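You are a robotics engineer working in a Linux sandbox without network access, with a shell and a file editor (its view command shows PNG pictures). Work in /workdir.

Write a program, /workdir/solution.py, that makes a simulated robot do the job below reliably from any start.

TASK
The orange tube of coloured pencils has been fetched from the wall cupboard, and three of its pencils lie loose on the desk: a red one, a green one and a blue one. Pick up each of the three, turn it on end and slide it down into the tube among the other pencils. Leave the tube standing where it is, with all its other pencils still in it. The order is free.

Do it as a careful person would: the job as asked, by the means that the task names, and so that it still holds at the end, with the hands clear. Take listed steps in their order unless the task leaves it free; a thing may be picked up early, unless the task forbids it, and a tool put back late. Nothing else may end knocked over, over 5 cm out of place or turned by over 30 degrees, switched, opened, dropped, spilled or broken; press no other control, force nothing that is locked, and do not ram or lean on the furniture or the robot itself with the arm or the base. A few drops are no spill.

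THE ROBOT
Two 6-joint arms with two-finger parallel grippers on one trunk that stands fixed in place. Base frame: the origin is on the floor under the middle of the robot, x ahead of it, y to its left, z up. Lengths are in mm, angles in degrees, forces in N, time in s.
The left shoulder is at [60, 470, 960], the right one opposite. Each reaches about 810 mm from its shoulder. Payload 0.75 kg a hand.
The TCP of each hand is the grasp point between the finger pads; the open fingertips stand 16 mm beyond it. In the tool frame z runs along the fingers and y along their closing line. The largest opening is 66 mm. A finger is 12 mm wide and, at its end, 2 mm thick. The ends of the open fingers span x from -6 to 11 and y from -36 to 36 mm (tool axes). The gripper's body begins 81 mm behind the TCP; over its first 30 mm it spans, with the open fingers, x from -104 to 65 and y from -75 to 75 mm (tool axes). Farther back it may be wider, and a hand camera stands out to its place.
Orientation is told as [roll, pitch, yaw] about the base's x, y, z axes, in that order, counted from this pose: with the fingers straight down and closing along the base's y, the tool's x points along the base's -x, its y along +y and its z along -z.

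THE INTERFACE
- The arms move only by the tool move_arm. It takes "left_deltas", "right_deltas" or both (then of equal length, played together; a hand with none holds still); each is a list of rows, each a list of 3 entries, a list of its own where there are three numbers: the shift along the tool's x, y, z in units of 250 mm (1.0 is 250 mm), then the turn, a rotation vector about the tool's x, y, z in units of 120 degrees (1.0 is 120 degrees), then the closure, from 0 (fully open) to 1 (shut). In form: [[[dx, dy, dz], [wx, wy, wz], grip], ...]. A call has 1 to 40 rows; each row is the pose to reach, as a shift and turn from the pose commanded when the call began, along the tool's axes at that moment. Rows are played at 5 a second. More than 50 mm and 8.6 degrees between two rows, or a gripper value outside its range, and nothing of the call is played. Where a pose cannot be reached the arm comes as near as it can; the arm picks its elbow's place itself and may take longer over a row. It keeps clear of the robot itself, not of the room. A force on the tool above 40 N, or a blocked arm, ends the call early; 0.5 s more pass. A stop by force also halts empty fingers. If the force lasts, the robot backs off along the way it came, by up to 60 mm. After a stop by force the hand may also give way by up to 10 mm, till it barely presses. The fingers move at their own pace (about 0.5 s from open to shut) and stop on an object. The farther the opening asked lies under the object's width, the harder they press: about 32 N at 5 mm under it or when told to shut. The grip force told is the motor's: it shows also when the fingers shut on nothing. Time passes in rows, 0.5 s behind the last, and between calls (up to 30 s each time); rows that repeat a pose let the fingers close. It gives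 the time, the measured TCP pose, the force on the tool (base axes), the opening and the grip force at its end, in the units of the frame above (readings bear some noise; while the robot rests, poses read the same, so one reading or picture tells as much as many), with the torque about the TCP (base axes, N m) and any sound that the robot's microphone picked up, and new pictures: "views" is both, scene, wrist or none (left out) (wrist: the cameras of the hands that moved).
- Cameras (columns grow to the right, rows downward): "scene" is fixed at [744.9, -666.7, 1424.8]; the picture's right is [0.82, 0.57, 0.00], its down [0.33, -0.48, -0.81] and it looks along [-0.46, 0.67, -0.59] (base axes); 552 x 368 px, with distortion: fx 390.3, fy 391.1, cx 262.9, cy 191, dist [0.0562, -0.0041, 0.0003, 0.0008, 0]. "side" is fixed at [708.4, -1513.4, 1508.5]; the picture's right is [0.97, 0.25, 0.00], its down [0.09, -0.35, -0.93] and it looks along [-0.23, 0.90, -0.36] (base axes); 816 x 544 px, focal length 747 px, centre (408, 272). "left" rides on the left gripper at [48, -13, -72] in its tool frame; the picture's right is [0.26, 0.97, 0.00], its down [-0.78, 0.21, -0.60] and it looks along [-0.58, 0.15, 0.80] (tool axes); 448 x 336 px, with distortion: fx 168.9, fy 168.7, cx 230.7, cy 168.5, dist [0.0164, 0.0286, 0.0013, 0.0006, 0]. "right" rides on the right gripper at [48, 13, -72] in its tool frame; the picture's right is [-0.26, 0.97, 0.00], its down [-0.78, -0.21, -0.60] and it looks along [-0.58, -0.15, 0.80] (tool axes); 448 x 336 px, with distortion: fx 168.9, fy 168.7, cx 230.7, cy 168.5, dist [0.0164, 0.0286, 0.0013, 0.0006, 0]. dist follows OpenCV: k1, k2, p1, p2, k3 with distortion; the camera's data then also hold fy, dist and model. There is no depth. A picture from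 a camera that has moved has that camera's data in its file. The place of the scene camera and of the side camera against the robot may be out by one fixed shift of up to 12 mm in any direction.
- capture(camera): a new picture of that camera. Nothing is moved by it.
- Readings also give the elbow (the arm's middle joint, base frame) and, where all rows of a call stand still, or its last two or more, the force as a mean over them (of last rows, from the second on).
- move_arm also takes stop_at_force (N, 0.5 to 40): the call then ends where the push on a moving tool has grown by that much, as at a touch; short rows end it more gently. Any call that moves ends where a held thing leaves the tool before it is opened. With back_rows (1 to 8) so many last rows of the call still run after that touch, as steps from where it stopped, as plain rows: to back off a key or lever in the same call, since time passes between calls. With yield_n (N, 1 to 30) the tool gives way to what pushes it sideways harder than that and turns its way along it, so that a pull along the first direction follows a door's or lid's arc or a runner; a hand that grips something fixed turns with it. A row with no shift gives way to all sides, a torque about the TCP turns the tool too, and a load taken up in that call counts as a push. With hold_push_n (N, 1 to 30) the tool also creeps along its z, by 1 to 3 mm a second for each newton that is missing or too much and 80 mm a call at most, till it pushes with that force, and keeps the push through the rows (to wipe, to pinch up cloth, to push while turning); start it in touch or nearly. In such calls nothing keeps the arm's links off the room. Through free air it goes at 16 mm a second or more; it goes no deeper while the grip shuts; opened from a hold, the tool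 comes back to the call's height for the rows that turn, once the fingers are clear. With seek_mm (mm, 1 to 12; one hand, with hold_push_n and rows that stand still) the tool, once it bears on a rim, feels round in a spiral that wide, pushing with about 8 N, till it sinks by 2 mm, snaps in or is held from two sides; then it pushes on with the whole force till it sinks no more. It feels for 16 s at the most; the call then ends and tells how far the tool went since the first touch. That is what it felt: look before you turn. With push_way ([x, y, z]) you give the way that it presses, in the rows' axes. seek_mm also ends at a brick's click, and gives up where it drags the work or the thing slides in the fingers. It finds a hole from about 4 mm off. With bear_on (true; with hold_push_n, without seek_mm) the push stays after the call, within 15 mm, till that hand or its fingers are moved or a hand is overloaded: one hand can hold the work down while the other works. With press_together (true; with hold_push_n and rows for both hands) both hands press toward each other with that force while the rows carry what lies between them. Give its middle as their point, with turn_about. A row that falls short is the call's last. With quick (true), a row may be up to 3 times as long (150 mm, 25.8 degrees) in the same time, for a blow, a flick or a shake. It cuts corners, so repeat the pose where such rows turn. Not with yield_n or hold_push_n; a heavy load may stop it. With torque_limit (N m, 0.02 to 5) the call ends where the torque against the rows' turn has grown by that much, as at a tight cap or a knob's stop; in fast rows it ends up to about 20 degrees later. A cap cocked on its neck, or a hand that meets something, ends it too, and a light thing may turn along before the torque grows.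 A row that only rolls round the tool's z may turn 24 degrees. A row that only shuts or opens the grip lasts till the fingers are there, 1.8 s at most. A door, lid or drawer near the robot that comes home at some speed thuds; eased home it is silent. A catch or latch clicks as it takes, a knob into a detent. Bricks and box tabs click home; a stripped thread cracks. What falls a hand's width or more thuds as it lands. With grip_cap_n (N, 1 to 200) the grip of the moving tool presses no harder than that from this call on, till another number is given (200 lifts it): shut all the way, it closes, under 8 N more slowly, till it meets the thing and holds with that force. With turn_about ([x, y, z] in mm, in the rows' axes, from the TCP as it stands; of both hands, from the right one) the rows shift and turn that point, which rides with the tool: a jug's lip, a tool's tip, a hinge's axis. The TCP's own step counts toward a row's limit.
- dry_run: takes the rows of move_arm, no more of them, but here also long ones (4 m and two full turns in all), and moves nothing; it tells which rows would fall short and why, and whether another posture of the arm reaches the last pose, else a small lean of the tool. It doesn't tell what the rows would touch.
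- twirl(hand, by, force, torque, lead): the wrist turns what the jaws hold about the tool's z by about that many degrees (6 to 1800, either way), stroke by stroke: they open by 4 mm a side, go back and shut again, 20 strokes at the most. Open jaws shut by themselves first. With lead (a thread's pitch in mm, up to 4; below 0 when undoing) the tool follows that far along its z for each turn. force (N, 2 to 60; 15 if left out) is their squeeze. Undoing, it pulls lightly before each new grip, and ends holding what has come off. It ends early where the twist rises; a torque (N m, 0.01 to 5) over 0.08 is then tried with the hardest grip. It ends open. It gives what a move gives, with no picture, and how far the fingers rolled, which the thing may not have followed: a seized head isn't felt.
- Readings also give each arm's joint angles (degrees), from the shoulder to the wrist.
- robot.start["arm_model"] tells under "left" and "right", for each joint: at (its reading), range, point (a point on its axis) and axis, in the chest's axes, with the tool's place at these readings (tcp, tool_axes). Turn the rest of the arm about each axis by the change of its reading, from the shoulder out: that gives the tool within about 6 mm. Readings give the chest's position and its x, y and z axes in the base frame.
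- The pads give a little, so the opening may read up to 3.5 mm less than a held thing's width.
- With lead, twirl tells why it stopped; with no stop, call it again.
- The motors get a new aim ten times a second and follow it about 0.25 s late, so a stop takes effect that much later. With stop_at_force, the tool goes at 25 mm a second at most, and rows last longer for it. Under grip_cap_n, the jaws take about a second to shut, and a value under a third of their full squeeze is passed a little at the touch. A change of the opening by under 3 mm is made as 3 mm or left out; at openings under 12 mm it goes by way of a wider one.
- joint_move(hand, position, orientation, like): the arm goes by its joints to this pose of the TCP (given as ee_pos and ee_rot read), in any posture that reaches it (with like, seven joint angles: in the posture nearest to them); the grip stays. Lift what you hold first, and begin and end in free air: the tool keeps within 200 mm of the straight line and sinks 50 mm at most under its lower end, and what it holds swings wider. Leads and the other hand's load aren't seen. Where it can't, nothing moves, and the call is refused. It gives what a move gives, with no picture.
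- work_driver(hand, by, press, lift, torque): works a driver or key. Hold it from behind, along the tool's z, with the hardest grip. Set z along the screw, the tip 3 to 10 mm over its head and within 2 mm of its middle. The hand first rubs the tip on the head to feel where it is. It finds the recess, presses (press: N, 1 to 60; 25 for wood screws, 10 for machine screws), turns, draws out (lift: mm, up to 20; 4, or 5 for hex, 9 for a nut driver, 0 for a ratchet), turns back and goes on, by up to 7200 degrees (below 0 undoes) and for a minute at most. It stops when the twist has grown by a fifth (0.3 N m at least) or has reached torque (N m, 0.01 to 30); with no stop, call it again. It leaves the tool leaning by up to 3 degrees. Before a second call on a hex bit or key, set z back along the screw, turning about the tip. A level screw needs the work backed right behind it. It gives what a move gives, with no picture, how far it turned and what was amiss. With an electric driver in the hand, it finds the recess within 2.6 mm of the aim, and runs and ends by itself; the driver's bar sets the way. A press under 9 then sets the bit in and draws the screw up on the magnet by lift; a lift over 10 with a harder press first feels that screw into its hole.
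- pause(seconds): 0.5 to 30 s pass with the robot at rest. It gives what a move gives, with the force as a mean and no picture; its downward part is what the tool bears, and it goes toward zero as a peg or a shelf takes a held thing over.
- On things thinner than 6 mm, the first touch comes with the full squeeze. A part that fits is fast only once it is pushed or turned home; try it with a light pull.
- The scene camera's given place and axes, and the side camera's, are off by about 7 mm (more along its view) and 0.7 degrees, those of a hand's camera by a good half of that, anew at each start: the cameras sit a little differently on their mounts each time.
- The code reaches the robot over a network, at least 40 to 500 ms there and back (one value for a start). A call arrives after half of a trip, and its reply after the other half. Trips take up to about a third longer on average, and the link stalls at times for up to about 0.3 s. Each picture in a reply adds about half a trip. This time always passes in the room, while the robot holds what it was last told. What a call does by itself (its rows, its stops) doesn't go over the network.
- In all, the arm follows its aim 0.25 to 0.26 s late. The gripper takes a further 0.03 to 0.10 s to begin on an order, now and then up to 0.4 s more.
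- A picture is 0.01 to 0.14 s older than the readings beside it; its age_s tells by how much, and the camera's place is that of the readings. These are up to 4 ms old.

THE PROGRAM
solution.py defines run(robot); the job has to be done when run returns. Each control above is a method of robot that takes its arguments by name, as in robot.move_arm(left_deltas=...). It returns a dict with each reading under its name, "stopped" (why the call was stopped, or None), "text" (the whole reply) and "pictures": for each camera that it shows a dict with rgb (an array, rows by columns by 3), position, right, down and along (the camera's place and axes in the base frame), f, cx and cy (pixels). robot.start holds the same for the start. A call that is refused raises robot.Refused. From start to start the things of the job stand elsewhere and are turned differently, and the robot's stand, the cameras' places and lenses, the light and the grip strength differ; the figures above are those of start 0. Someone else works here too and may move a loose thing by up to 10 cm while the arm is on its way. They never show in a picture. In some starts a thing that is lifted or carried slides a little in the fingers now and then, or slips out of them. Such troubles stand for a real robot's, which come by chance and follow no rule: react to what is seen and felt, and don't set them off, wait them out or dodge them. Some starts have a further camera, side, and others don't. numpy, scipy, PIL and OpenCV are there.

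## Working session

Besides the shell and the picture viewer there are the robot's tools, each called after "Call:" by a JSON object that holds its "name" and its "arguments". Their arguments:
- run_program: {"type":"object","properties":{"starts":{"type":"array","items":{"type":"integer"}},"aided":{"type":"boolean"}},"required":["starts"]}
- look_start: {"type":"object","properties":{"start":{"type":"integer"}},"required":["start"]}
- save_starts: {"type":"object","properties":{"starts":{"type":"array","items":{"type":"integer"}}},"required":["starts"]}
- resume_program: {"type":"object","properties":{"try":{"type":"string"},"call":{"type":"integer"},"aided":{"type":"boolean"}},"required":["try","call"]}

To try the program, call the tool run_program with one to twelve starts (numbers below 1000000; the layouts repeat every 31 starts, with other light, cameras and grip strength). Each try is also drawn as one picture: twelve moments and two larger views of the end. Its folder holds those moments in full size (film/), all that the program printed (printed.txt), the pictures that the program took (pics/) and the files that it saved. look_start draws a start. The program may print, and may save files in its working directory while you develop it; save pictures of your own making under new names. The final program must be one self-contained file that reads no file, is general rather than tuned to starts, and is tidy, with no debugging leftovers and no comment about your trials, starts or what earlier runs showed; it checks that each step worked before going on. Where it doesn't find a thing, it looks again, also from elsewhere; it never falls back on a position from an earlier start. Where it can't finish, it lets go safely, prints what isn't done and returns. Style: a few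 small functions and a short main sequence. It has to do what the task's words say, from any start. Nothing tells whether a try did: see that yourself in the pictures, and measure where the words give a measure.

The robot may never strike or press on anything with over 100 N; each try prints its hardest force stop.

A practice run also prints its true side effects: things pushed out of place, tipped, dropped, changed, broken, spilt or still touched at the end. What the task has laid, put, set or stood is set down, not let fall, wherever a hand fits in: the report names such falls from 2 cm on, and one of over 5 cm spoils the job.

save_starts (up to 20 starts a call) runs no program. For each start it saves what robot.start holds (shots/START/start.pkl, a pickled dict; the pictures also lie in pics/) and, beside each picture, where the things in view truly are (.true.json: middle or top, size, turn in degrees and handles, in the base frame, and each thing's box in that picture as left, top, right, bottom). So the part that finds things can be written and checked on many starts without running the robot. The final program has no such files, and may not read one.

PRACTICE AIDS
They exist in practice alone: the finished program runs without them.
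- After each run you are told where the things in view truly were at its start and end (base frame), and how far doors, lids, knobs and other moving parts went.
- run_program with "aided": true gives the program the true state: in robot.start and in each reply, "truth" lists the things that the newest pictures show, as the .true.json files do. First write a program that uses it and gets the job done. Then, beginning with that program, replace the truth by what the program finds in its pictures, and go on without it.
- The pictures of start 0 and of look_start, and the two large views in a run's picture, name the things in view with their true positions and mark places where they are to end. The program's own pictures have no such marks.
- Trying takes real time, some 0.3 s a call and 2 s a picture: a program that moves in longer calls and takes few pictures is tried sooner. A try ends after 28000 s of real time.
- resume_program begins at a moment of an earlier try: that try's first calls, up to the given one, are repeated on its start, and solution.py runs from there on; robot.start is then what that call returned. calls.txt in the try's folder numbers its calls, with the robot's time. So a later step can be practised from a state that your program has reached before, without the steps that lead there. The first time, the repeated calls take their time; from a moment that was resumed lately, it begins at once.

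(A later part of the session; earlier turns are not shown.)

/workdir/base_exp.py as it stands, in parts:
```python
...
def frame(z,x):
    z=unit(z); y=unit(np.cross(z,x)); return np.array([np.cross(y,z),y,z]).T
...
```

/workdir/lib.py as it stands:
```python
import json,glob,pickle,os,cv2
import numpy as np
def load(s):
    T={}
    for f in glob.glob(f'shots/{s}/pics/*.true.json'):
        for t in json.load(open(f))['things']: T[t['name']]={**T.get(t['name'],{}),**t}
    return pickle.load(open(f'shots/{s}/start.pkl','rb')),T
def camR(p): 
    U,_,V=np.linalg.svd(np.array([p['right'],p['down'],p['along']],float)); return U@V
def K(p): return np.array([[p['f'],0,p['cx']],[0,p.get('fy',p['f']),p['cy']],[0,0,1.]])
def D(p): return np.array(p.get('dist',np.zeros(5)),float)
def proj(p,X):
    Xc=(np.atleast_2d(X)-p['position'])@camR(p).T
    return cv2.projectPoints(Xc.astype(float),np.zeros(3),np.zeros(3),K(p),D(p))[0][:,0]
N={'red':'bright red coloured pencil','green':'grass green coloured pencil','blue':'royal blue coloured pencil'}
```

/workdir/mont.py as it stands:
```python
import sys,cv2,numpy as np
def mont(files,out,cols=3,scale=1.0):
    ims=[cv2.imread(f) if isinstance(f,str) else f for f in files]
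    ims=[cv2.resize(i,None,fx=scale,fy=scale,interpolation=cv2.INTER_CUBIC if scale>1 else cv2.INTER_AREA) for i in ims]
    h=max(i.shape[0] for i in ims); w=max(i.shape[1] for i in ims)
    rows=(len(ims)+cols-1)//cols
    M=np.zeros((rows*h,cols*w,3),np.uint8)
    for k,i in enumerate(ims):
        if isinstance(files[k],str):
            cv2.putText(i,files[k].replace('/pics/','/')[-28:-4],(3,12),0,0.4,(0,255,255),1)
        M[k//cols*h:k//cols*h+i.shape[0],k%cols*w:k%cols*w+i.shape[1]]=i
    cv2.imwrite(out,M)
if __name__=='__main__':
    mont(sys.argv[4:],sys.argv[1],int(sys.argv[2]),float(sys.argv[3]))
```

View /workdir/v/a.png

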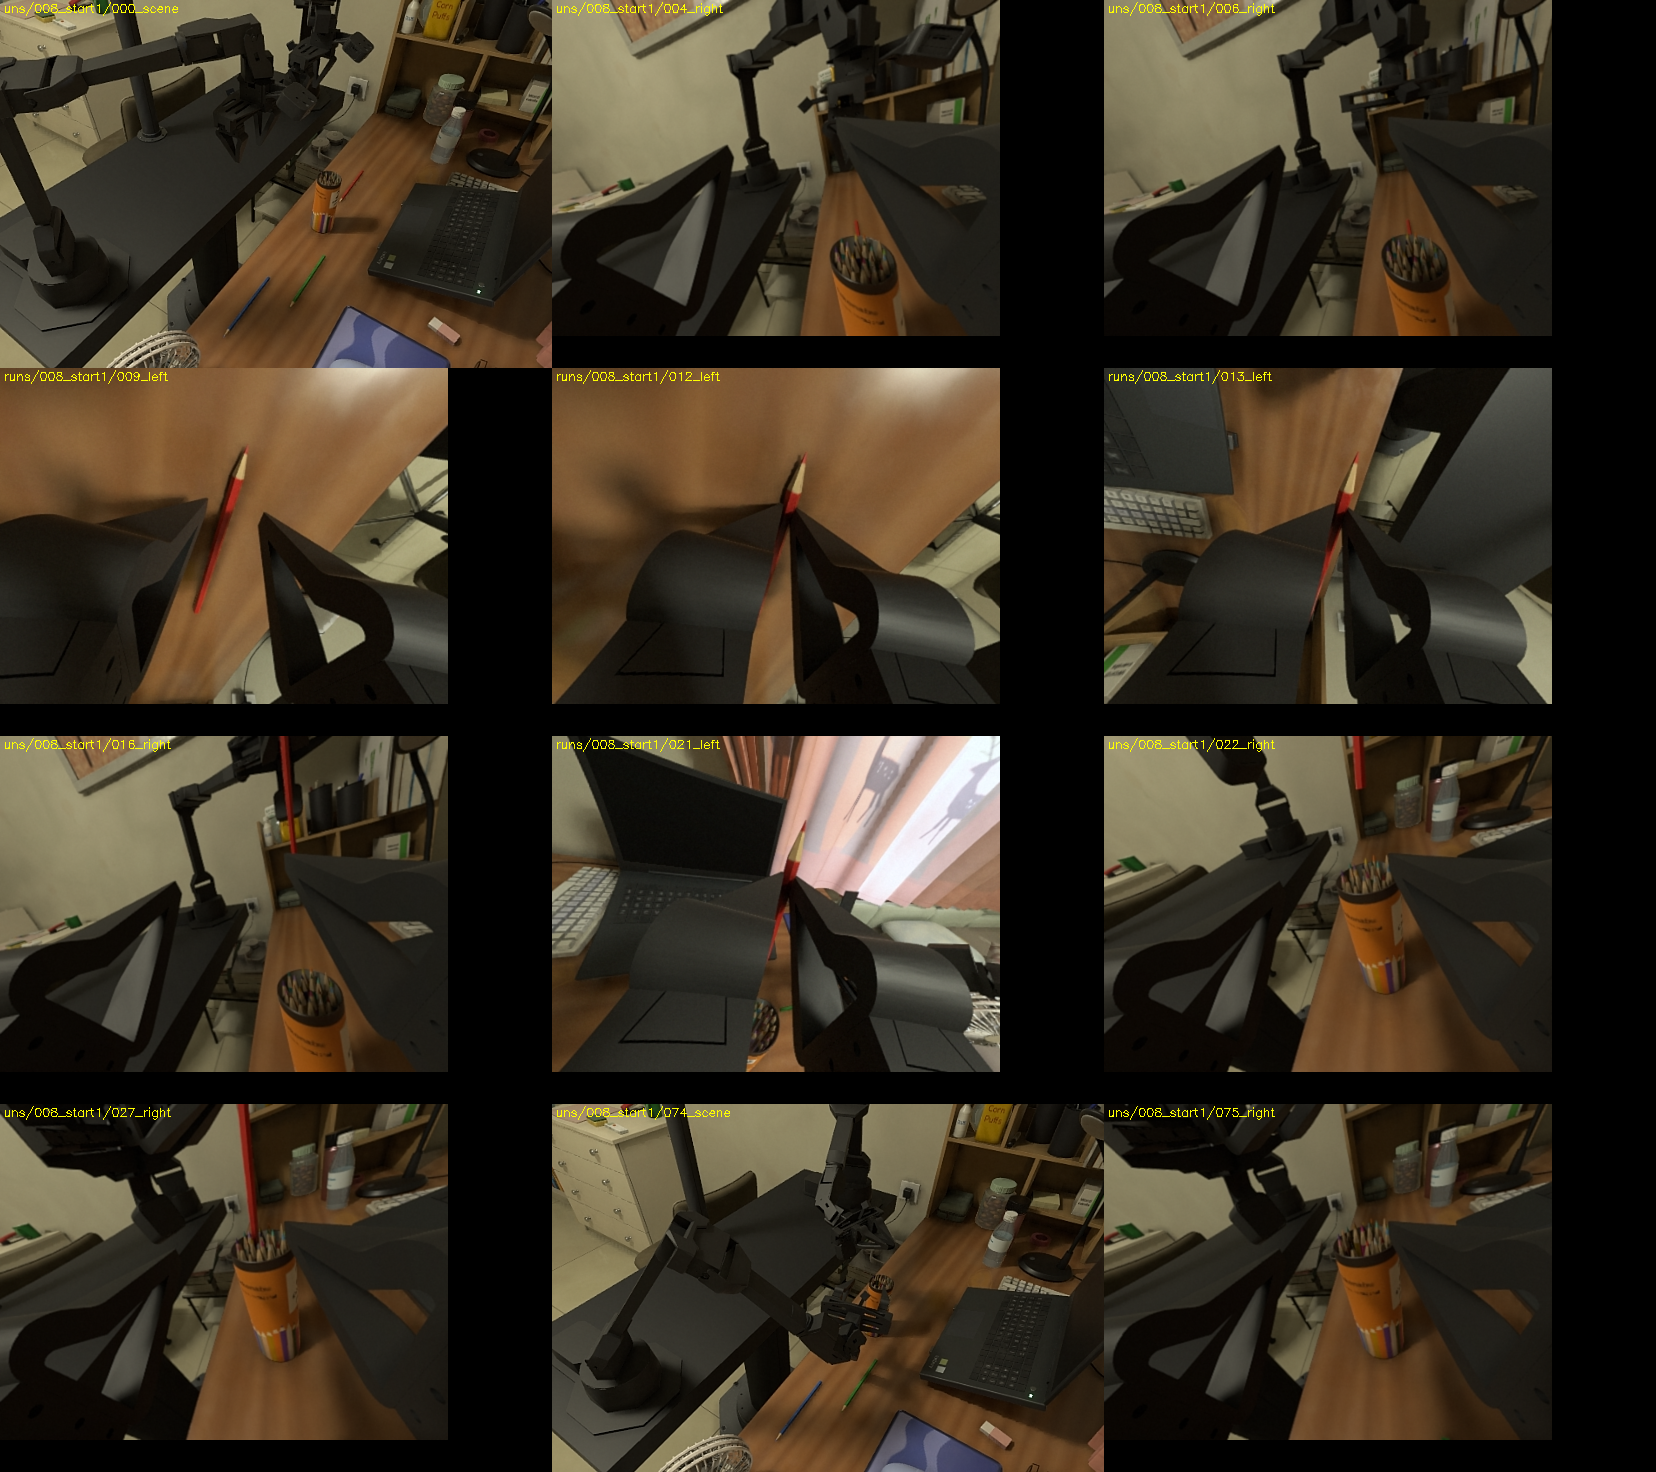

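View /workdir/start0/pics/000_side.png

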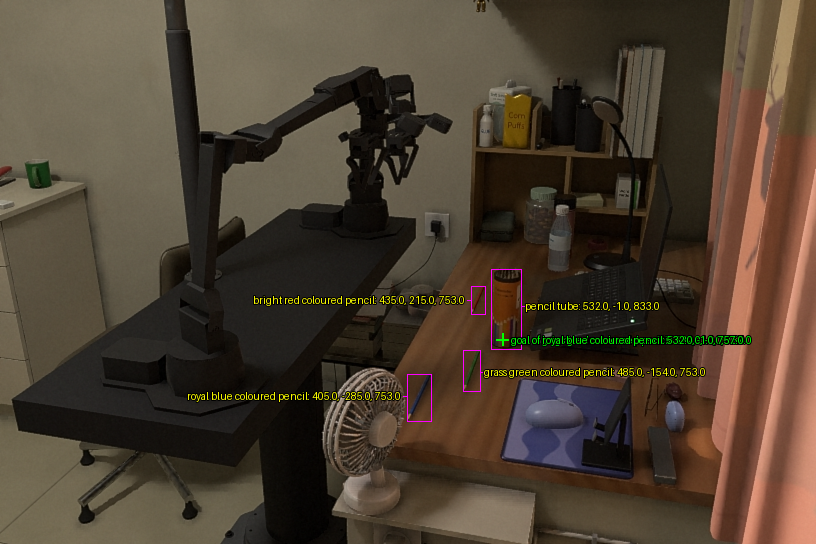

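```bash
cd /workdir && cat > lay.py <<'E'
from lib import *
for s in range(31):
    st,T=load(s)
    t=T['pencil tube']['centre']
    print(s,'tube',t[:2],[ (T[N[c]]['centre'][:2],T[N[c]]['yaw']) for c in N], 'scene',st['pictures']['scene']['position'], 'side' in st['pictures'], np.round(st['left_ee_pos']),np.round(st['right_ee_pos']))
E
python lay.py; cat t3.py | head -60
```

```text
0 tube [532.0, -1.0] [([435.0, 215.0], 90.0), ([485.0, -154.0], 90.0), ([405.0, -285.0], 90.0)] scene [ 744.9 -666.7 1424.8] True [ 277.   88. 1101.] [ 259. -130. 1138.]
1 tube [382.0, 25.0] [([385.0, 215.0], 90.0), ([435.0, -154.0], 90.0), ([355.0, -285.0], 90.0)] scene [ 622.7 -640.2 1500.6] True [ 284.   62. 1101.] [ 299. -190. 1103.]
2 tube [332.0, 71.0] [([385.0, 215.0], 90.0), ([435.0, -154.0], 90.0), ([355.0, -285.0], 90.0)] scene [ 787.2  395.7 1532.2] True [ 281.   73. 1102.] [ 315. -162. 1102.]
3 tube [527.0, 175.0] [([435.0, 215.0], 90.0), ([485.0, -154.0], 90.0), ([405.0, -285.0], 90.0)] scene [ 791.2 -409.  1632.7] True [ 260.  130. 1103.] [ 273. -100. 1132.]
4 tube [359.0, 208.0] [([435.0, 215.0], 90.0), ([485.0, -154.0], 90.0), ([405.0, -285.0], 90.0)] scene [ 567.  -683.7 1507.6] True [ 263.  124. 1102.] [ 275.  -92. 1102.]
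5 tube [505.0, 119.0] [([435.0, 265.0], 90.0), ([485.0, -104.0], 90.0), ([405.0, -235.0], 90.0)] scene [ 722.6  416.8 1655.4] True [ 273.   97. 1101.] [ 277.  -85. 1102.]
6 tube [454.0, -5.0] [([435.0, 215.0], 90.0), ([485.0, -154.0], 90.0), ([405.0, -285.0], 90.0)] scene [ 823.8 -873.  1715. ] True [ 272.  102. 1102.] [ 310. -172. 1127.]
7 tube [498.0, -2.0] [([435.0, 215.0], 90.0), ([485.0, -154.0], 90.0), ([405.0, -285.0], 90.0)] scene [ 881.5  423.5 1485.2] True [ 284.   59. 1102.] [ 260. -128. 1130.]
8 tube [514.0, 223.0] [([435.0, 215.0], 90.0), ([485.0, -154.0], 90.0), ([405.0, -285.0], 90.0)] scene [ 643.9  380.8 1686.8] True [ 263.  123. 1102.] [ 265. -119. 1102.]
9 tube [519.0, -9.0] [([435.0, 215.0], 90.0), ([485.0, -154.0], 90.0), ([405.0, -285.0], 90.0)] scene [  678.7 -1038.6  1578.6] True [ 283.   65. 1101.] [ 306. -179. 1103.]
10 tube [408.0, 39.0] [([435.0, 215.0], 90.0), ([485.0, -154.0], 90.0), ([405.0, -285.0], 90.0)] scene [ 747.8 -662.4 1405.6] True [ 278.   83. 1101.] [ 312. -169. 1102.]
11 tube [424.0, 24.0] [([435.0, 165.0], 90.0), ([485.0, -204.0], 90.0), ([405.0, -335.0], 90.0)] scene [ 890.   199.1 1581.7] True [ 286.   51. 1101.] [ 299. -191. 1137.]
12 tube [385.0, 19.0] [([385.0, 215.0], 90.0), ([435.0, -154.0], 90.0), ([355.0, -285.0], 90.0)] scene [ 579.8 -717.1 1423.8] True [ 284.   58. 1100.] [ 315. -163. 1102.]
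13 tube [475.0, -4.0] [([435.0, 215.0], 90.0), ([485.0, -154.0], 90.0), ([405.0, -285.0], 90.0)] scene [ 775.4  371.6 1613.5] True [ 283.   65. 1102.] [ 259. -130. 1102.]
14 tube [378.0, 50.0] [([385.0, 265.0], 90.0), ([435.0, -104.0], 90.0), ([355.0, -235.0], 90.0)] scene [ 752.2 -411.1 1572.2] True [ 273.   99. 1102.] [ 259. -131. 1102.]
15 tube [426.0, 26.0] [([385.0, 215.0], 90.0), ([435.0, -154.0], 90.0), ([355.0, -285.0], 90.0)] scene [ 415.2 -975.7 1745.1] True [ 269.  109. 1103.] [ 297. -194. 1129.]
16 tube [357.0, 97.0] [([435.0, 265.0], 90.0), ([485.0, -104.0], 90.0), ([405.0, -235.0], 90.0)] scene [ 539.9 -498.7 1654.8] True [ 271.  105. 1102.] [ 261. -126. 1102.]
17 tube [457.0, 20.0] [([385.0, 215.0], 90.0), ([435.0, -154.0], 90.0), ([355.0, -285.0], 90.0)] scene [ 292.1 -707.4 1526. ] True [ 276.   89. 1127.] [ 291. -202. 1103.]
18 tube [417.0, 93.0] [([385.0, 265.0], 90.0), ([435.0, -104.0], 90.0), ([355.0, -235.0], 90.0)] scene [ 825.8  434.  1510.4] True [ 269.  110. 1102.] [ 271. -105. 1102.]
19 tube [459.0, 151.0] [([385.0, 265.0], 90.0), ([435.0, -104.0], 90.0), ([355.0, -235.0], 90.0)] scene [ 560.8 -439.4 1674.3] True [ 262.  126. 1102.] [ 270. -107. 1102.]
20 tube [339.0, 90.0] [([385.0, 265.0], 90.0), ([435.0, -104.0], 90.0), ([355.0, -235.0], 90.0)] scene [ 608.5 -617.3 1975. ] True [ 307.  177. 1124.] [ 272. -102. 1102.]
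21 tube [390.0, -65.0] [([435.0, 165.0], 90.0), ([485.0, -204.0], 90.0), ([405.0, -335.0], 90.0)] scene [ 680.8 -696.4 1485.7] True [ 285.   58. 1101.] [ 364. -325. 1103.]
22 tube [369.0, -28.0] [([435.0, 165.0], 90.0), ([485.0, -204.0], 90.0), ([405.0, -335.0], 90.0)] scene [ 507.3 -664.5 1608.6] True [ 289.   30. 1100.] [ 297. -193. 1103.]
23 tube [376.0, -70.0] [([435.0, 165.0], 90.0), ([485.0, -204.0], 90.0), ([405.0, -335.0], 90.0)] scene [ 791.6  170.6 1670.2] True [ 288.   38. 1101.] [ 323. -266. 1103.]
24 tube [323.0, 42.0] [([385.0, 265.0], 90.0), ([435.0, -104.0], 90.0), ([355.0, -235.0], 90.0)] scene [ 743.2 -304.8 1638.3] True [ 317.  160. 1102.] [ 276.  -90. 1101.]
25 tube [502.0, 45.0] [([435.0, 265.0], 90.0), ([485.0, -104.0], 90.0), ([405.0, -235.0], 90.0)] scene [ 661.  -448.6 1644.8] True [ 269.  110. 1103.] [ 264. -120. 1102.]
26 tube [413.0, 40.0] [([435.0, 215.0], 90.0), ([485.0, -154.0], 90.0), ([405.0, -285.0], 90.0)] scene [ 778.8 -905.4 1705.4] True [ 270.  108. 1103.] [ 300. -189. 1103.]
27 tube [426.0, -11.0] [([435.0, 215.0], 90.0), ([485.0, -154.0], 90.0), ([405.0, -285.0], 90.0)] scene [ 805.8  242.3 1655.6] True [ 272.  102. 1102.] [ 262. -125. 1102.]
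28 tube [361.0, 221.0] [([435.0, 265.0], 90.0), ([485.0, -104.0], 90.0), ([405.0, -235.0], 90.0)] scene [ 658.6  416.9 1679. ] True [ 314.  163. 1103.] [ 277.  -88. 1102.]
29 tube [437.0, 62.0] [([385.0, 265.0], 90.0), ([435.0, -104.0], 90.0), ([355.0, -235.0], 90.0)] scene [ 594.9 -533.8 1581.7] True [ 261.  127. 1102.] [ 266. -116. 1102.]
30 tube [498.0, 255.0] [([435.0, 265.0], 90.0), ([485.0, -104.0], 90.0), ([405.0, -235.0], 90.0)] scene [ 366.2 -632.2 1557. ] True [ 295.  198. 1103.] [ 270. -106. 1124.]
from lib import *
np.set_printoptions(precision=1,suppress=True)
d,T=load(0)
def ray(p,u):
    n=cv2.undistortPoints(np.array([[u]],float),K(p),D(p))[0,0]; v=np.r_[n,1]@camR(p); return p['position'],v/np.linalg.norm(v)
def tri(*a):
    A=np.zeros((3,3));b=np.zeros(3)
    for p,u in a:
        o,v=ray(p,u); M=np.eye(3)-np.outer(v,v); A+=M;b+=M@o
    return np.linalg.solve(A,b)
S,I=d['pictures']['scene'],d['pictures']['side']
print('stand far-left front top',tri((S,(364,95)),(I,(416,218))))
print('pole foot',tri((S,(135,137)),(I,(203,274))))
print('bottle top',tri((S,(466,112)),(I,(563,206))))
print('laptop corner',tri((S,(372,280)),(I,(532,340))))
def onz(p,u,z):
    o,v=ray(p,u); return o+v*(z-o[2])/v[2]
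for u in [(236,433),(15,400),(416,218)]: print(onz(I,u,833))
print('desk corner',onz(I,(392,452),750), onz(I,(470,243),750))
d4,_=load(4); print('lamp head',tri((d4['pictures']['scene'],(1595-1104,68)),(I,(606,110))))
print('screen top',tri((d4['pictures']['scene'],(1653-1104,95)),(I,(662,163))))
from mont import mont
def rect(p,s=0.6):
    xs=np.arange(700,200,-1/s); ys=np.arange(550,-550,-1/s)
    X=np.stack(np.broadcast_arrays(xs[:,None],ys[None],754.),-1)
    m=proj(p,X.reshape(-1,3)).reshape(len(xs),len(ys),2).astype(np.float32)
    return cv2.remap(p['rgb'][...,::-1].copy(),m,None,cv2.INTER_CUBIC)
mont([rect(load(s)[0]['pictures']['scene'],0.42) for s in (0,3,5,7,9,13,15,18,20,23,27,28,30,35,36,37,21,24,33,39)],'v/a.png',4)
```

```bash
mkdir -p /workdir/dev && cd /workdir && cat > dev/a_geom.py <<'E'
"""Slides the red, green and blue pencils from the desk into the orange tube.

One hand takes a pencil near its end and turns it upright over the tube; the camera of the
other hand watches from two sides and guides it in. Lengths are in mm, angles in degrees,
poses are 4 x 4 matrices in the base frame.
"""
from collections import namedtuple

import cv2
import numpy as np
from numpy.linalg import inv, norm
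from scipy import ndimage
from scipy.spatial.distance import cdist
from scipy.spatial.transform import Rotation

DESK = 750.0                                # height of the desk top
LYING = DESK + 3.5                          # height of a lying pencil's axis
RIM, TUBE_RADIUS = DESK + 166.0, 29.0
LENGTH, CONE = 175.0, 18.0                  # a pencil and its sharpened part
AREA = (230.0, 700.0), (-560.0, 560.0)      # the part of the room that is searched, x and y
STAND_FRONT, STAND_TOP = 195.0, 850.0       # the robot's own stand
COLOURS = "red", "green", "blue"
TOO_RISKY = 8.0
rng = np.random.default_rng(0)

Room = namedtuple("Room", "tube pencils bare")
Grasp = namedtuple("Grasp", "cost arm colour by_point lean direct")


class Setback(Exception):
    """A step did not work; the job goes on from a fresh look at the desk."""


# ---------------------------------------------------------------- geometry

def shift(x, y, z):
    way = np.stack(np.broadcast_arrays(x, y, z), -1)
    pose = np.tile(np.eye(4), way.shape[:-1] + (1, 1))
    pose[..., :3, 3] = way
    return pose


def turn(axis, degrees):
    i, j = {"x": (1, 2), "y": (2, 0), "z": (0, 1)}[axis]
    angle = np.radians(degrees)
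    pose = np.tile(np.eye(4), np.shape(angle) + (1, 1))
    pose[..., i, i] = pose[..., j, j] = np.cos(angle)
    pose[..., j, i], pose[..., i, j] = np.sin(angle), -np.sin(angle)
    return pose


def pointing(x, y, z, heading, pitch=0.0):
    """A frame whose z points down at pitch 0, and level along the heading at pitch 90."""
    return shift(x, y, z) @ turn("z", heading) @ turn("x", 180) @ turn("y", pitch)


def place(poses, points):
    return np.asarray(points) @ poses[..., :3, :3].swapaxes(-1, -2) + poses[..., None, :3, 3]


def combinations(*choices):
    return [values.ravel() for values in np.meshgrid(*choices, indexing="ij")]


def angle(y, x):
    return np.degrees(np.arctan2(y, x))


def rotation_vector(poses):
    return Rotation.from_matrix(poses[..., :3, :3]).as_rotvec(degrees=True)


E
cat > dev/c_arm.py <<'E'
# ---------------------------------------------------------------- arms

UPPER_ARM, FOREARM, HAND = 305.85, 300.0, 199.7
JOINT_LOW = np.array([-165, -85, 34, -165, 22, -168])   # short of the stops and singular poses
JOINT_HIGH = np.array([165, 75, 160, 165, 118, 168])
HAND_BALLS = np.array(                                  # x, y, z and radius in the tool frame
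    [(2, y, 4, 10) for y in (-22, 22)] + [(-6, y, -40, 22) for y in (-32, 32)]
    + [(x, y, -88, 13) for x in (-30, 16) for y in (-65, -22, 22, 65)]
    + [(-60, 0, -108, 26), (-105, 0, -108, 26), (48, 0, -81, 24), (0, 0, -135, 36),
       (0, 0, -200, 42)], float)
PINCH = shift(0, 0, -12)                                # the TCP, seen from a held pencil's axis


class Arm:
    def __init__(self, robot, side):
        self.robot, self.side = robot, side
        self.sign = 1 if side == "left" else -1
        self.shoulder = np.add(robot.start["chest position"], [60, 470 * self.sign, 0])
        self.reading = robot.start
        self.aim = self.pose()              # the pose last commanded
        self.closure = 0.0
        self.grasp = None
        self.other = None

    def pose(self):
        roll, pitch, yaw = self.reading[self.side + "_ee_rot"]
        return (shift(*self.reading[self.side + "_ee_pos"])
                @ turn("z", yaw) @ turn("y", pitch) @ turn("x", roll) @ turn("y", 180))

    def holds_pencil(self):
        return self.closure == 1 and 2.5 < self.reading[self.side + "_width"] < 10

    def links(self, joints):
        """The poses of the forearm, at the elbow, and of the tool."""
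        q = np.moveaxis(joints, -1, 0)
        elbow = (shift(*self.shoulder) @ turn("z", q[0]) @ turn("y", q[1])
                 @ shift(0, 0, UPPER_ARM) @ turn("y", q[2]))
        return elbow, (elbow @ shift(0, 0, FOREARM) @ turn("z", q[3]) @ turn("y", q[4])
                       @ turn("z", q[5]) @ shift(0, 0, HAND))

    def joints(self, poses):
        """The joint angles for tool poses, with the elbow up."""
        x, y, z = np.moveaxis(place(poses, [[0, 0, -HAND]])[..., 0, :] - self.shoulder, -1, 0)
        cos = (x * x + y * y + z * z - UPPER_ARM ** 2 - FOREARM ** 2) / (2 * UPPER_ARM * FOREARM)
        sin = np.sqrt(np.maximum(1 - cos * cos, 0))
        heading, bend = angle(y, x), angle(sin, cos)
        lean = angle(np.hypot(x, y), z) - angle(FOREARM * sin, UPPER_ARM + FOREARM * cos)
        m = turn("y", -lean - bend) @ turn("z", -heading) @ poses
        return np.stack([heading, lean, bend, angle(m[..., 1, 2], m[..., 0, 2]),
                         angle(np.hypot(m[..., 0, 2], m[..., 1, 2]), m[..., 2, 2]),
                         angle(m[..., 2, 1], -m[..., 2, 0])], -1)

    def balls(self, joints):
        """Middles and radii of balls that cover the forearm, the hand and a pencil in it."""
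        elbow, tool = self.links(joints)
        parts = [(elbow, np.array([(0, 0, z, 40) for z in (0, 80, 160, 230)])), (tool, HAND_BALLS)]
        if self.grasp:
            pencil = tool @ inv(hold(self.grasp.by_point, self.grasp.lean))
            parts.append((pencil, np.array([(x, 0, 0, 12) for x in (-80, -40, 0, 40, 80)])))
        return (np.concatenate([place(pose, b[:, :3]) for pose, b in parts], -2),
                np.concatenate([b[:, 3] for _, b in parts]))

    def play(self, poses, **guard):
        """Moves through the poses; tells whether the tool got to the last."""
        for first in range(0, len(poses), 40):
            part = np.array(poses[first:first + 40])
            rows = [[(step[:3, 3] / 250).tolist(), (rotation_vector(step) / 120).tolist(),
                     self.closure] for step in inv(self.aim) @ part]
            self.reading = self.robot.move_arm(**{self.side + "_deltas": rows}, **guard)
            if self.reading["stopped"] or "out of reach" in self.reading["text"]:
                self.aim = self.pose()
                return False
            self.aim = part[-1]
        return True

    def move(self, poses):
        if not self.play(poses):
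            raise Setback(f"the {self.side} arm was stopped on its way")

    def line(self, *corners, step=30.0):
        """Poses along straight lines from the commanded pose through the corners."""
        poses = [self.aim]
        for corner in corners:
            start = poses[-1]
            way, twist = (inv(start) @ corner)[:3, 3], rotation_vector(inv(start) @ corner)
            count = int(max(norm(way) / step, norm(twist) / 7)) + 1
            share = np.arange(1, count + 1)[:, None] / count
            steps = shift(*(share * way).T)
            steps[:, :3, :3] = Rotation.from_rotvec(share * twist, degrees=True).as_matrix()
            poses.extend(start @ steps)
        return poses[1:]

    def slide(self, *corners):
        self.move(self.line(*corners))

    def aim_for(self, pose):
        """The command that brings the tool to the pose, if it goes on trailing as it does."""
        return pose @ inv(self.pose()) @ self.aim

    def feel_down(self, depth, force):
        """Lowers the tool till it touches something; gives how far it sank."""
        height = self.pose()[2, 3]
        self.play(self.line(shift(0, 0, -depth) @ self.aim, step=4.5), stop_at_force=force)
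        return height - self.pose()[2, 3]

    def open_to(self, width):
        self.closure = 1 - width / 66
        self.play([self.aim] * 2)

    def look(self):
        return take_picture(self.robot, self.side)


# ---------------------------------------------------------------- planning

def hang(by_point):
    """How much of a pencil lies beyond the fingers."""
    return LENGTH - np.where(by_point, 28.0, 20.0)


def hold(by_point, lean):
    """The tool in the frame of a pencil (x toward its point), leaning out over the held end."""
    return (turn("z", np.where(by_point, 0, 180)) @ shift(hang(by_point) - LENGTH / 2, 0, 0)
            @ turn("y", -np.asarray(lean)) @ PINCH)


def camera_pose(arm, target, distance, roll):
    """The tool pose that shows the target in the part of the picture that is clear of fingers."""
    return (target @ shift(0, 0, -distance) @ turn("z", roll) @ turn("y", 10)
            @ shift(-48, 13 * arm.sign, 72))


def risk(arm, joints, room, floor=DESK, other_poses=None):
    """Grows as a posture nears the tube, the other arm, the stand or the floor, and as it hangs
    low over anything but bare desk. Infinite beyond the joints' range."""
    middles, radii = arm.balls(joints)
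    x, z = middles[..., 0], middles[..., 2]
    gap = np.minimum(z - floor, np.hypot(np.maximum(x - STAND_FRONT, 0), np.maximum(z - STAND_TOP, 0)))
    if room.tube is not None:
        beside = norm(middles[..., :2] - room.tube, axis=-1) - TUBE_RADIUS
        gap = np.minimum(gap, np.hypot(np.maximum(beside, 0), np.maximum(z - RIM - 30, 0)))
    for pose in [arm.other.aim] if other_poses is None else other_poses:
        others, other_radii = arm.other.balls(arm.other.joints(pose))
        apart = (cdist(middles.reshape(-1, 3), others) - other_radii).min(1)
        gap = np.minimum(gap, apart.reshape(z.shape) - 20)
    overhang = (np.clip((radii + 40 - on_desk(room, middles)) / 80, 0, 1)
                * np.clip((DESK + 200 - z + radii) / 100, 0, 1.5))
    outreach = np.maximum(x + radii - 580, 0) / 40
    total = np.exp((40 - (gap - radii).min(-1)) / 10) + (overhang + outreach).max(-1)
    return np.where(((joints >= JOINT_LOW) & (joints <= JOINT_HIGH)).all(-1), total, np.inf)


E
python - <<'E'
import sys; sys.path.insert(0,'.')
from lib import *
for s in (0,5,17,33):
    st,T=load(s); print(st['chest position'],st['arm_model']['left'][ 'joints'][0] if isinstance(st['arm_model']['left'],dict) and 'joints' in st['arm_model']['left'] else list(st['arm_model']['left'])[:3])
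print(list(st['pictures']['left'].keys())); print(T.keys())
import scipy; print(scipy.__version__, np.__version__, cv2.__version__)
L=pickle.load(open('runs/008_start1/log.pkl','rb'))
print(L[18][2]['truth'][:3])
E
```

```text
[0.1, -0.2, 960.0] ['at', 'range', 'point']
[-0.0, -0.0, 960.1] ['at', 'range', 'point']
[0.0, -0.1, 960.1] ['at', 'range', 'point']
[0.0, -0.2, 959.8] ['at', 'range', 'point']
['position', 'right', 'down', 'along', 'f', 'cx', 'cy', 'fy', 'dist', 'model', 'age_s', 'rgb']
dict_keys(['bright red coloured pencil', 'pencil tube', 'grass green coloured pencil', 'royal blue coloured pencil', 'beige coloured pencil', 'bright orange coloured pencil', 'mint coloured pencil', 'dark green coloured pencil', 'lime green coloured pencil', 'lemon yellow coloured pencil', 'sky blue coloured pencil', 'navy blue coloured pencil', 'lilac coloured pencil', 'light brown coloured pencil', 'teal coloured pencil', 'magenta coloured pencil'])
1.16.1 2.3.5 4.12.0
[{'name': 'bright red coloured pencil', 'centre': [393.0, 46.0, 1069.0], 'size': [7.0, 8.0, 175.0], 'yaw': 16.0, 'tilt': 5, 'foot_top_z': [981.0, 1156.0]}, {'name': 'pencil tube', 'centre': [382.0, 25.0, 833.0], 'size': [58.0, 58.0, 166.0], 'yaw': 104.0, 'tilt': 0, 'foot_top_z': [750.0, 916.0]}, {'name': 'grass green coloured pencil', 'centre': [435.0, -154.0, 753.0], 'size': [7.0, 8.0, 174.0], 'yaw': 90.0, 'tilt': 90, 'foot_top_z': [750.0, 757.0]}]
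```

```bash
cd /workdir && cat > dev/b_see.py <<'E'
def take_picture(robot, camera):
    return robot.capture(camera=camera)["pictures"][camera]
def on_desk(room, p):
    return np.minimum.reduce([p[...,0]-room.bare[0], room.bare[0]+265-p[...,0], p[...,1]-room.bare[1]])
E
cat dev/a_geom.py dev/b_see.py dev/c_arm.py > /tmp/m.py && cat > /tmp/t.py <<'E'
import sys; sys.path[:0]=['/tmp','/workdir']
from m import *
from lib import load,proj
np.set_printoptions(precision=2,suppress=True,linewidth=200)
class R: pass
r=R(); r.start,T=load(0)
L=Arm(r,'left'); q=L.joints(L.pose()); print(q, r.start['left_joint angles']); print(L.links(q)[1]-L.pose())
Rr=Arm(r,'right'); print(Rr.joints(Rr.pose()), r.start['right_joint angles'])
mask=np.ones((336,448),np.uint8)
cv2.fillPoly(mask,[np.array([(0,135),(178,122),(178,140),(80,320),(0,336)]),np.array([(285,150),(448,235),(448,336),(325,336),(283,165)])],0)
mask[0]=mask[-1]=0; mask[:,0]=mask[:,-1]=0
dist=cv2.distanceTransform(mask,cv2.DIST_L2,3)
C=np.array([[0.26,0.97,0],[-0.78,0.21,-0.6],[-0.58,0.15,0.8]])
def vis(T,P):
    X=(place(inv(T),P)-[48,-13,-72])@C.T
    n=X[:,:2]/X[:,2:]; r2=(n**2).sum(1,keepdims=True); u=n*(1+.0164*r2+.0286*r2*r2)*169+[230.7,168.5]
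    return np.clip(ndimage.map_coordinates(dist,u.T[::-1],order=0),0,12)/12*(X[:,2]>0)
P1=np.array(combinations(np.arange(300,580,20),np.arange(0,460,20),[753])).T
P2=np.array(combinations(np.arange(300,560,20),np.arange(-80,280,20),[850,916])).T
res=[]
for x in (300,330,360,390):
 for y in (200,250,300,350):
  for z in (1100,1150,1190):
   for a in (0,10,20,30):
    for b in (-5,0,5,10,15):
     for c in (-30,-15,0,15):
      T=shift(x,y,z)@turn('x',-a)@turn('y',180-b)@turn('z',c)
      q=L.joints(T)
      if ((q>=JOINT_LOW)&(q<=JOINT_HIGH)).all(): res.append((vis(T,P1).mean()+vis(T,P2).mean(),vis(T,P1).mean(),x,y,z,a,b,c,*q))
res=np.array(sorted(res,reverse=True)); print(res[:8]); print(res[res[:,4]==1100][:4]); print(res[(res[:,4]==1150)&(res[:,7]==0)][:5])
E
python /tmp/t.py
```

```text
[-60.42  29.69  45.76  -0.05 105.27 -60.34] [60.4, 18.6, 0.0, 56.8, 0.1, 105.4, 60.3]
[[ 0.  0. -0. -0.]
 [-0. -0.  0.  0.]
 [ 0.  0.  0.  0.]
 [ 0.  0.  0.  0.]]
[ 59.69  21.45  50.43  -0.05 108.79  59.57] [59.6, 10.2, 0.0, 61.7, 0.0, 108.8, 59.5]
[[   1.98    1.    300.    300.   1190.     30.     10.     15.    -19.2   -12.27   82.51  -24.08   88.95  -10.93]
 [   1.98    1.    300.    350.   1190.     30.     10.     15.     -5.97  -14.22   83.97  -28.25   94.88    0.02]
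 [   1.97    1.    330.    300.   1190.     30.      5.     15.    -15.56   -4.07   75.16  -27.24   94.23   -7.51]
 [   1.96    1.    330.    350.   1190.     30.      5.     15.     -4.6    -5.68   76.62  -29.74   99.31    1.59]
 [   1.96    0.99  360.    300.   1190.     30.      0.     15.    -13.13    4.58   66.34  -29.65  100.12   -5.79]
 [   1.95    0.99  300.    300.   1190.     30.      5.     15.    -17.54   -9.28   79.72  -26.73   93.96   -9.48]
 [   1.95    0.99  300.    300.   1150.     30.     10.     15.    -19.2   -14.35   92.03  -24.32   82.16   -7.87]
 [   1.95    1.    300.    250.   1190.     20.     10.     15.    -36.62   -4.4    72.92   -9.6    91.27  -25.32]]
[[   1.88    0.95  300.    300.   1100.     30.     15.     15.    -21.29  -18.59  105.31  -22.51   68.41   -6.62]
 [   1.87    0.95  300.    350.   1100.     30.     15.     15.     -7.07  -20.99  106.88  -27.57   75.19    6.54]
 [   1.87    0.97  300.    300.   1100.     30.     10.     15.    -19.2   -15.61  102.6   -25.15   73.7    -3.89]
 [   1.86    0.94  330.    300.   1100.     30.     10.     15.    -16.9   -10.17   98.4   -26.01   73.57   -1.17]]
[[   1.88    0.96  300.    200.   1150.     20.     15.      0.    -47.28   -2.86   80.19   -1.99   77.93  -49.95]
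 [   1.87    0.92  300.    300.   1150.     30.     10.      0.    -19.2   -14.35   92.03  -24.32   82.16  -22.87]
 [   1.87    0.94  300.    350.   1150.     30.     10.      0.     -5.97  -16.35   93.48  -28.15   88.38  -11.5 ]
 [   1.87    0.94  330.    350.   1150.     30.      5.      0.     -4.6    -7.67   86.29  -29.34   92.63   -9.61]
 [   1.86    0.93  300.    250.   1150.     30.     15.      0.    -33.24  -13.05   91.69  -15.98   72.12  -36.34]]
```

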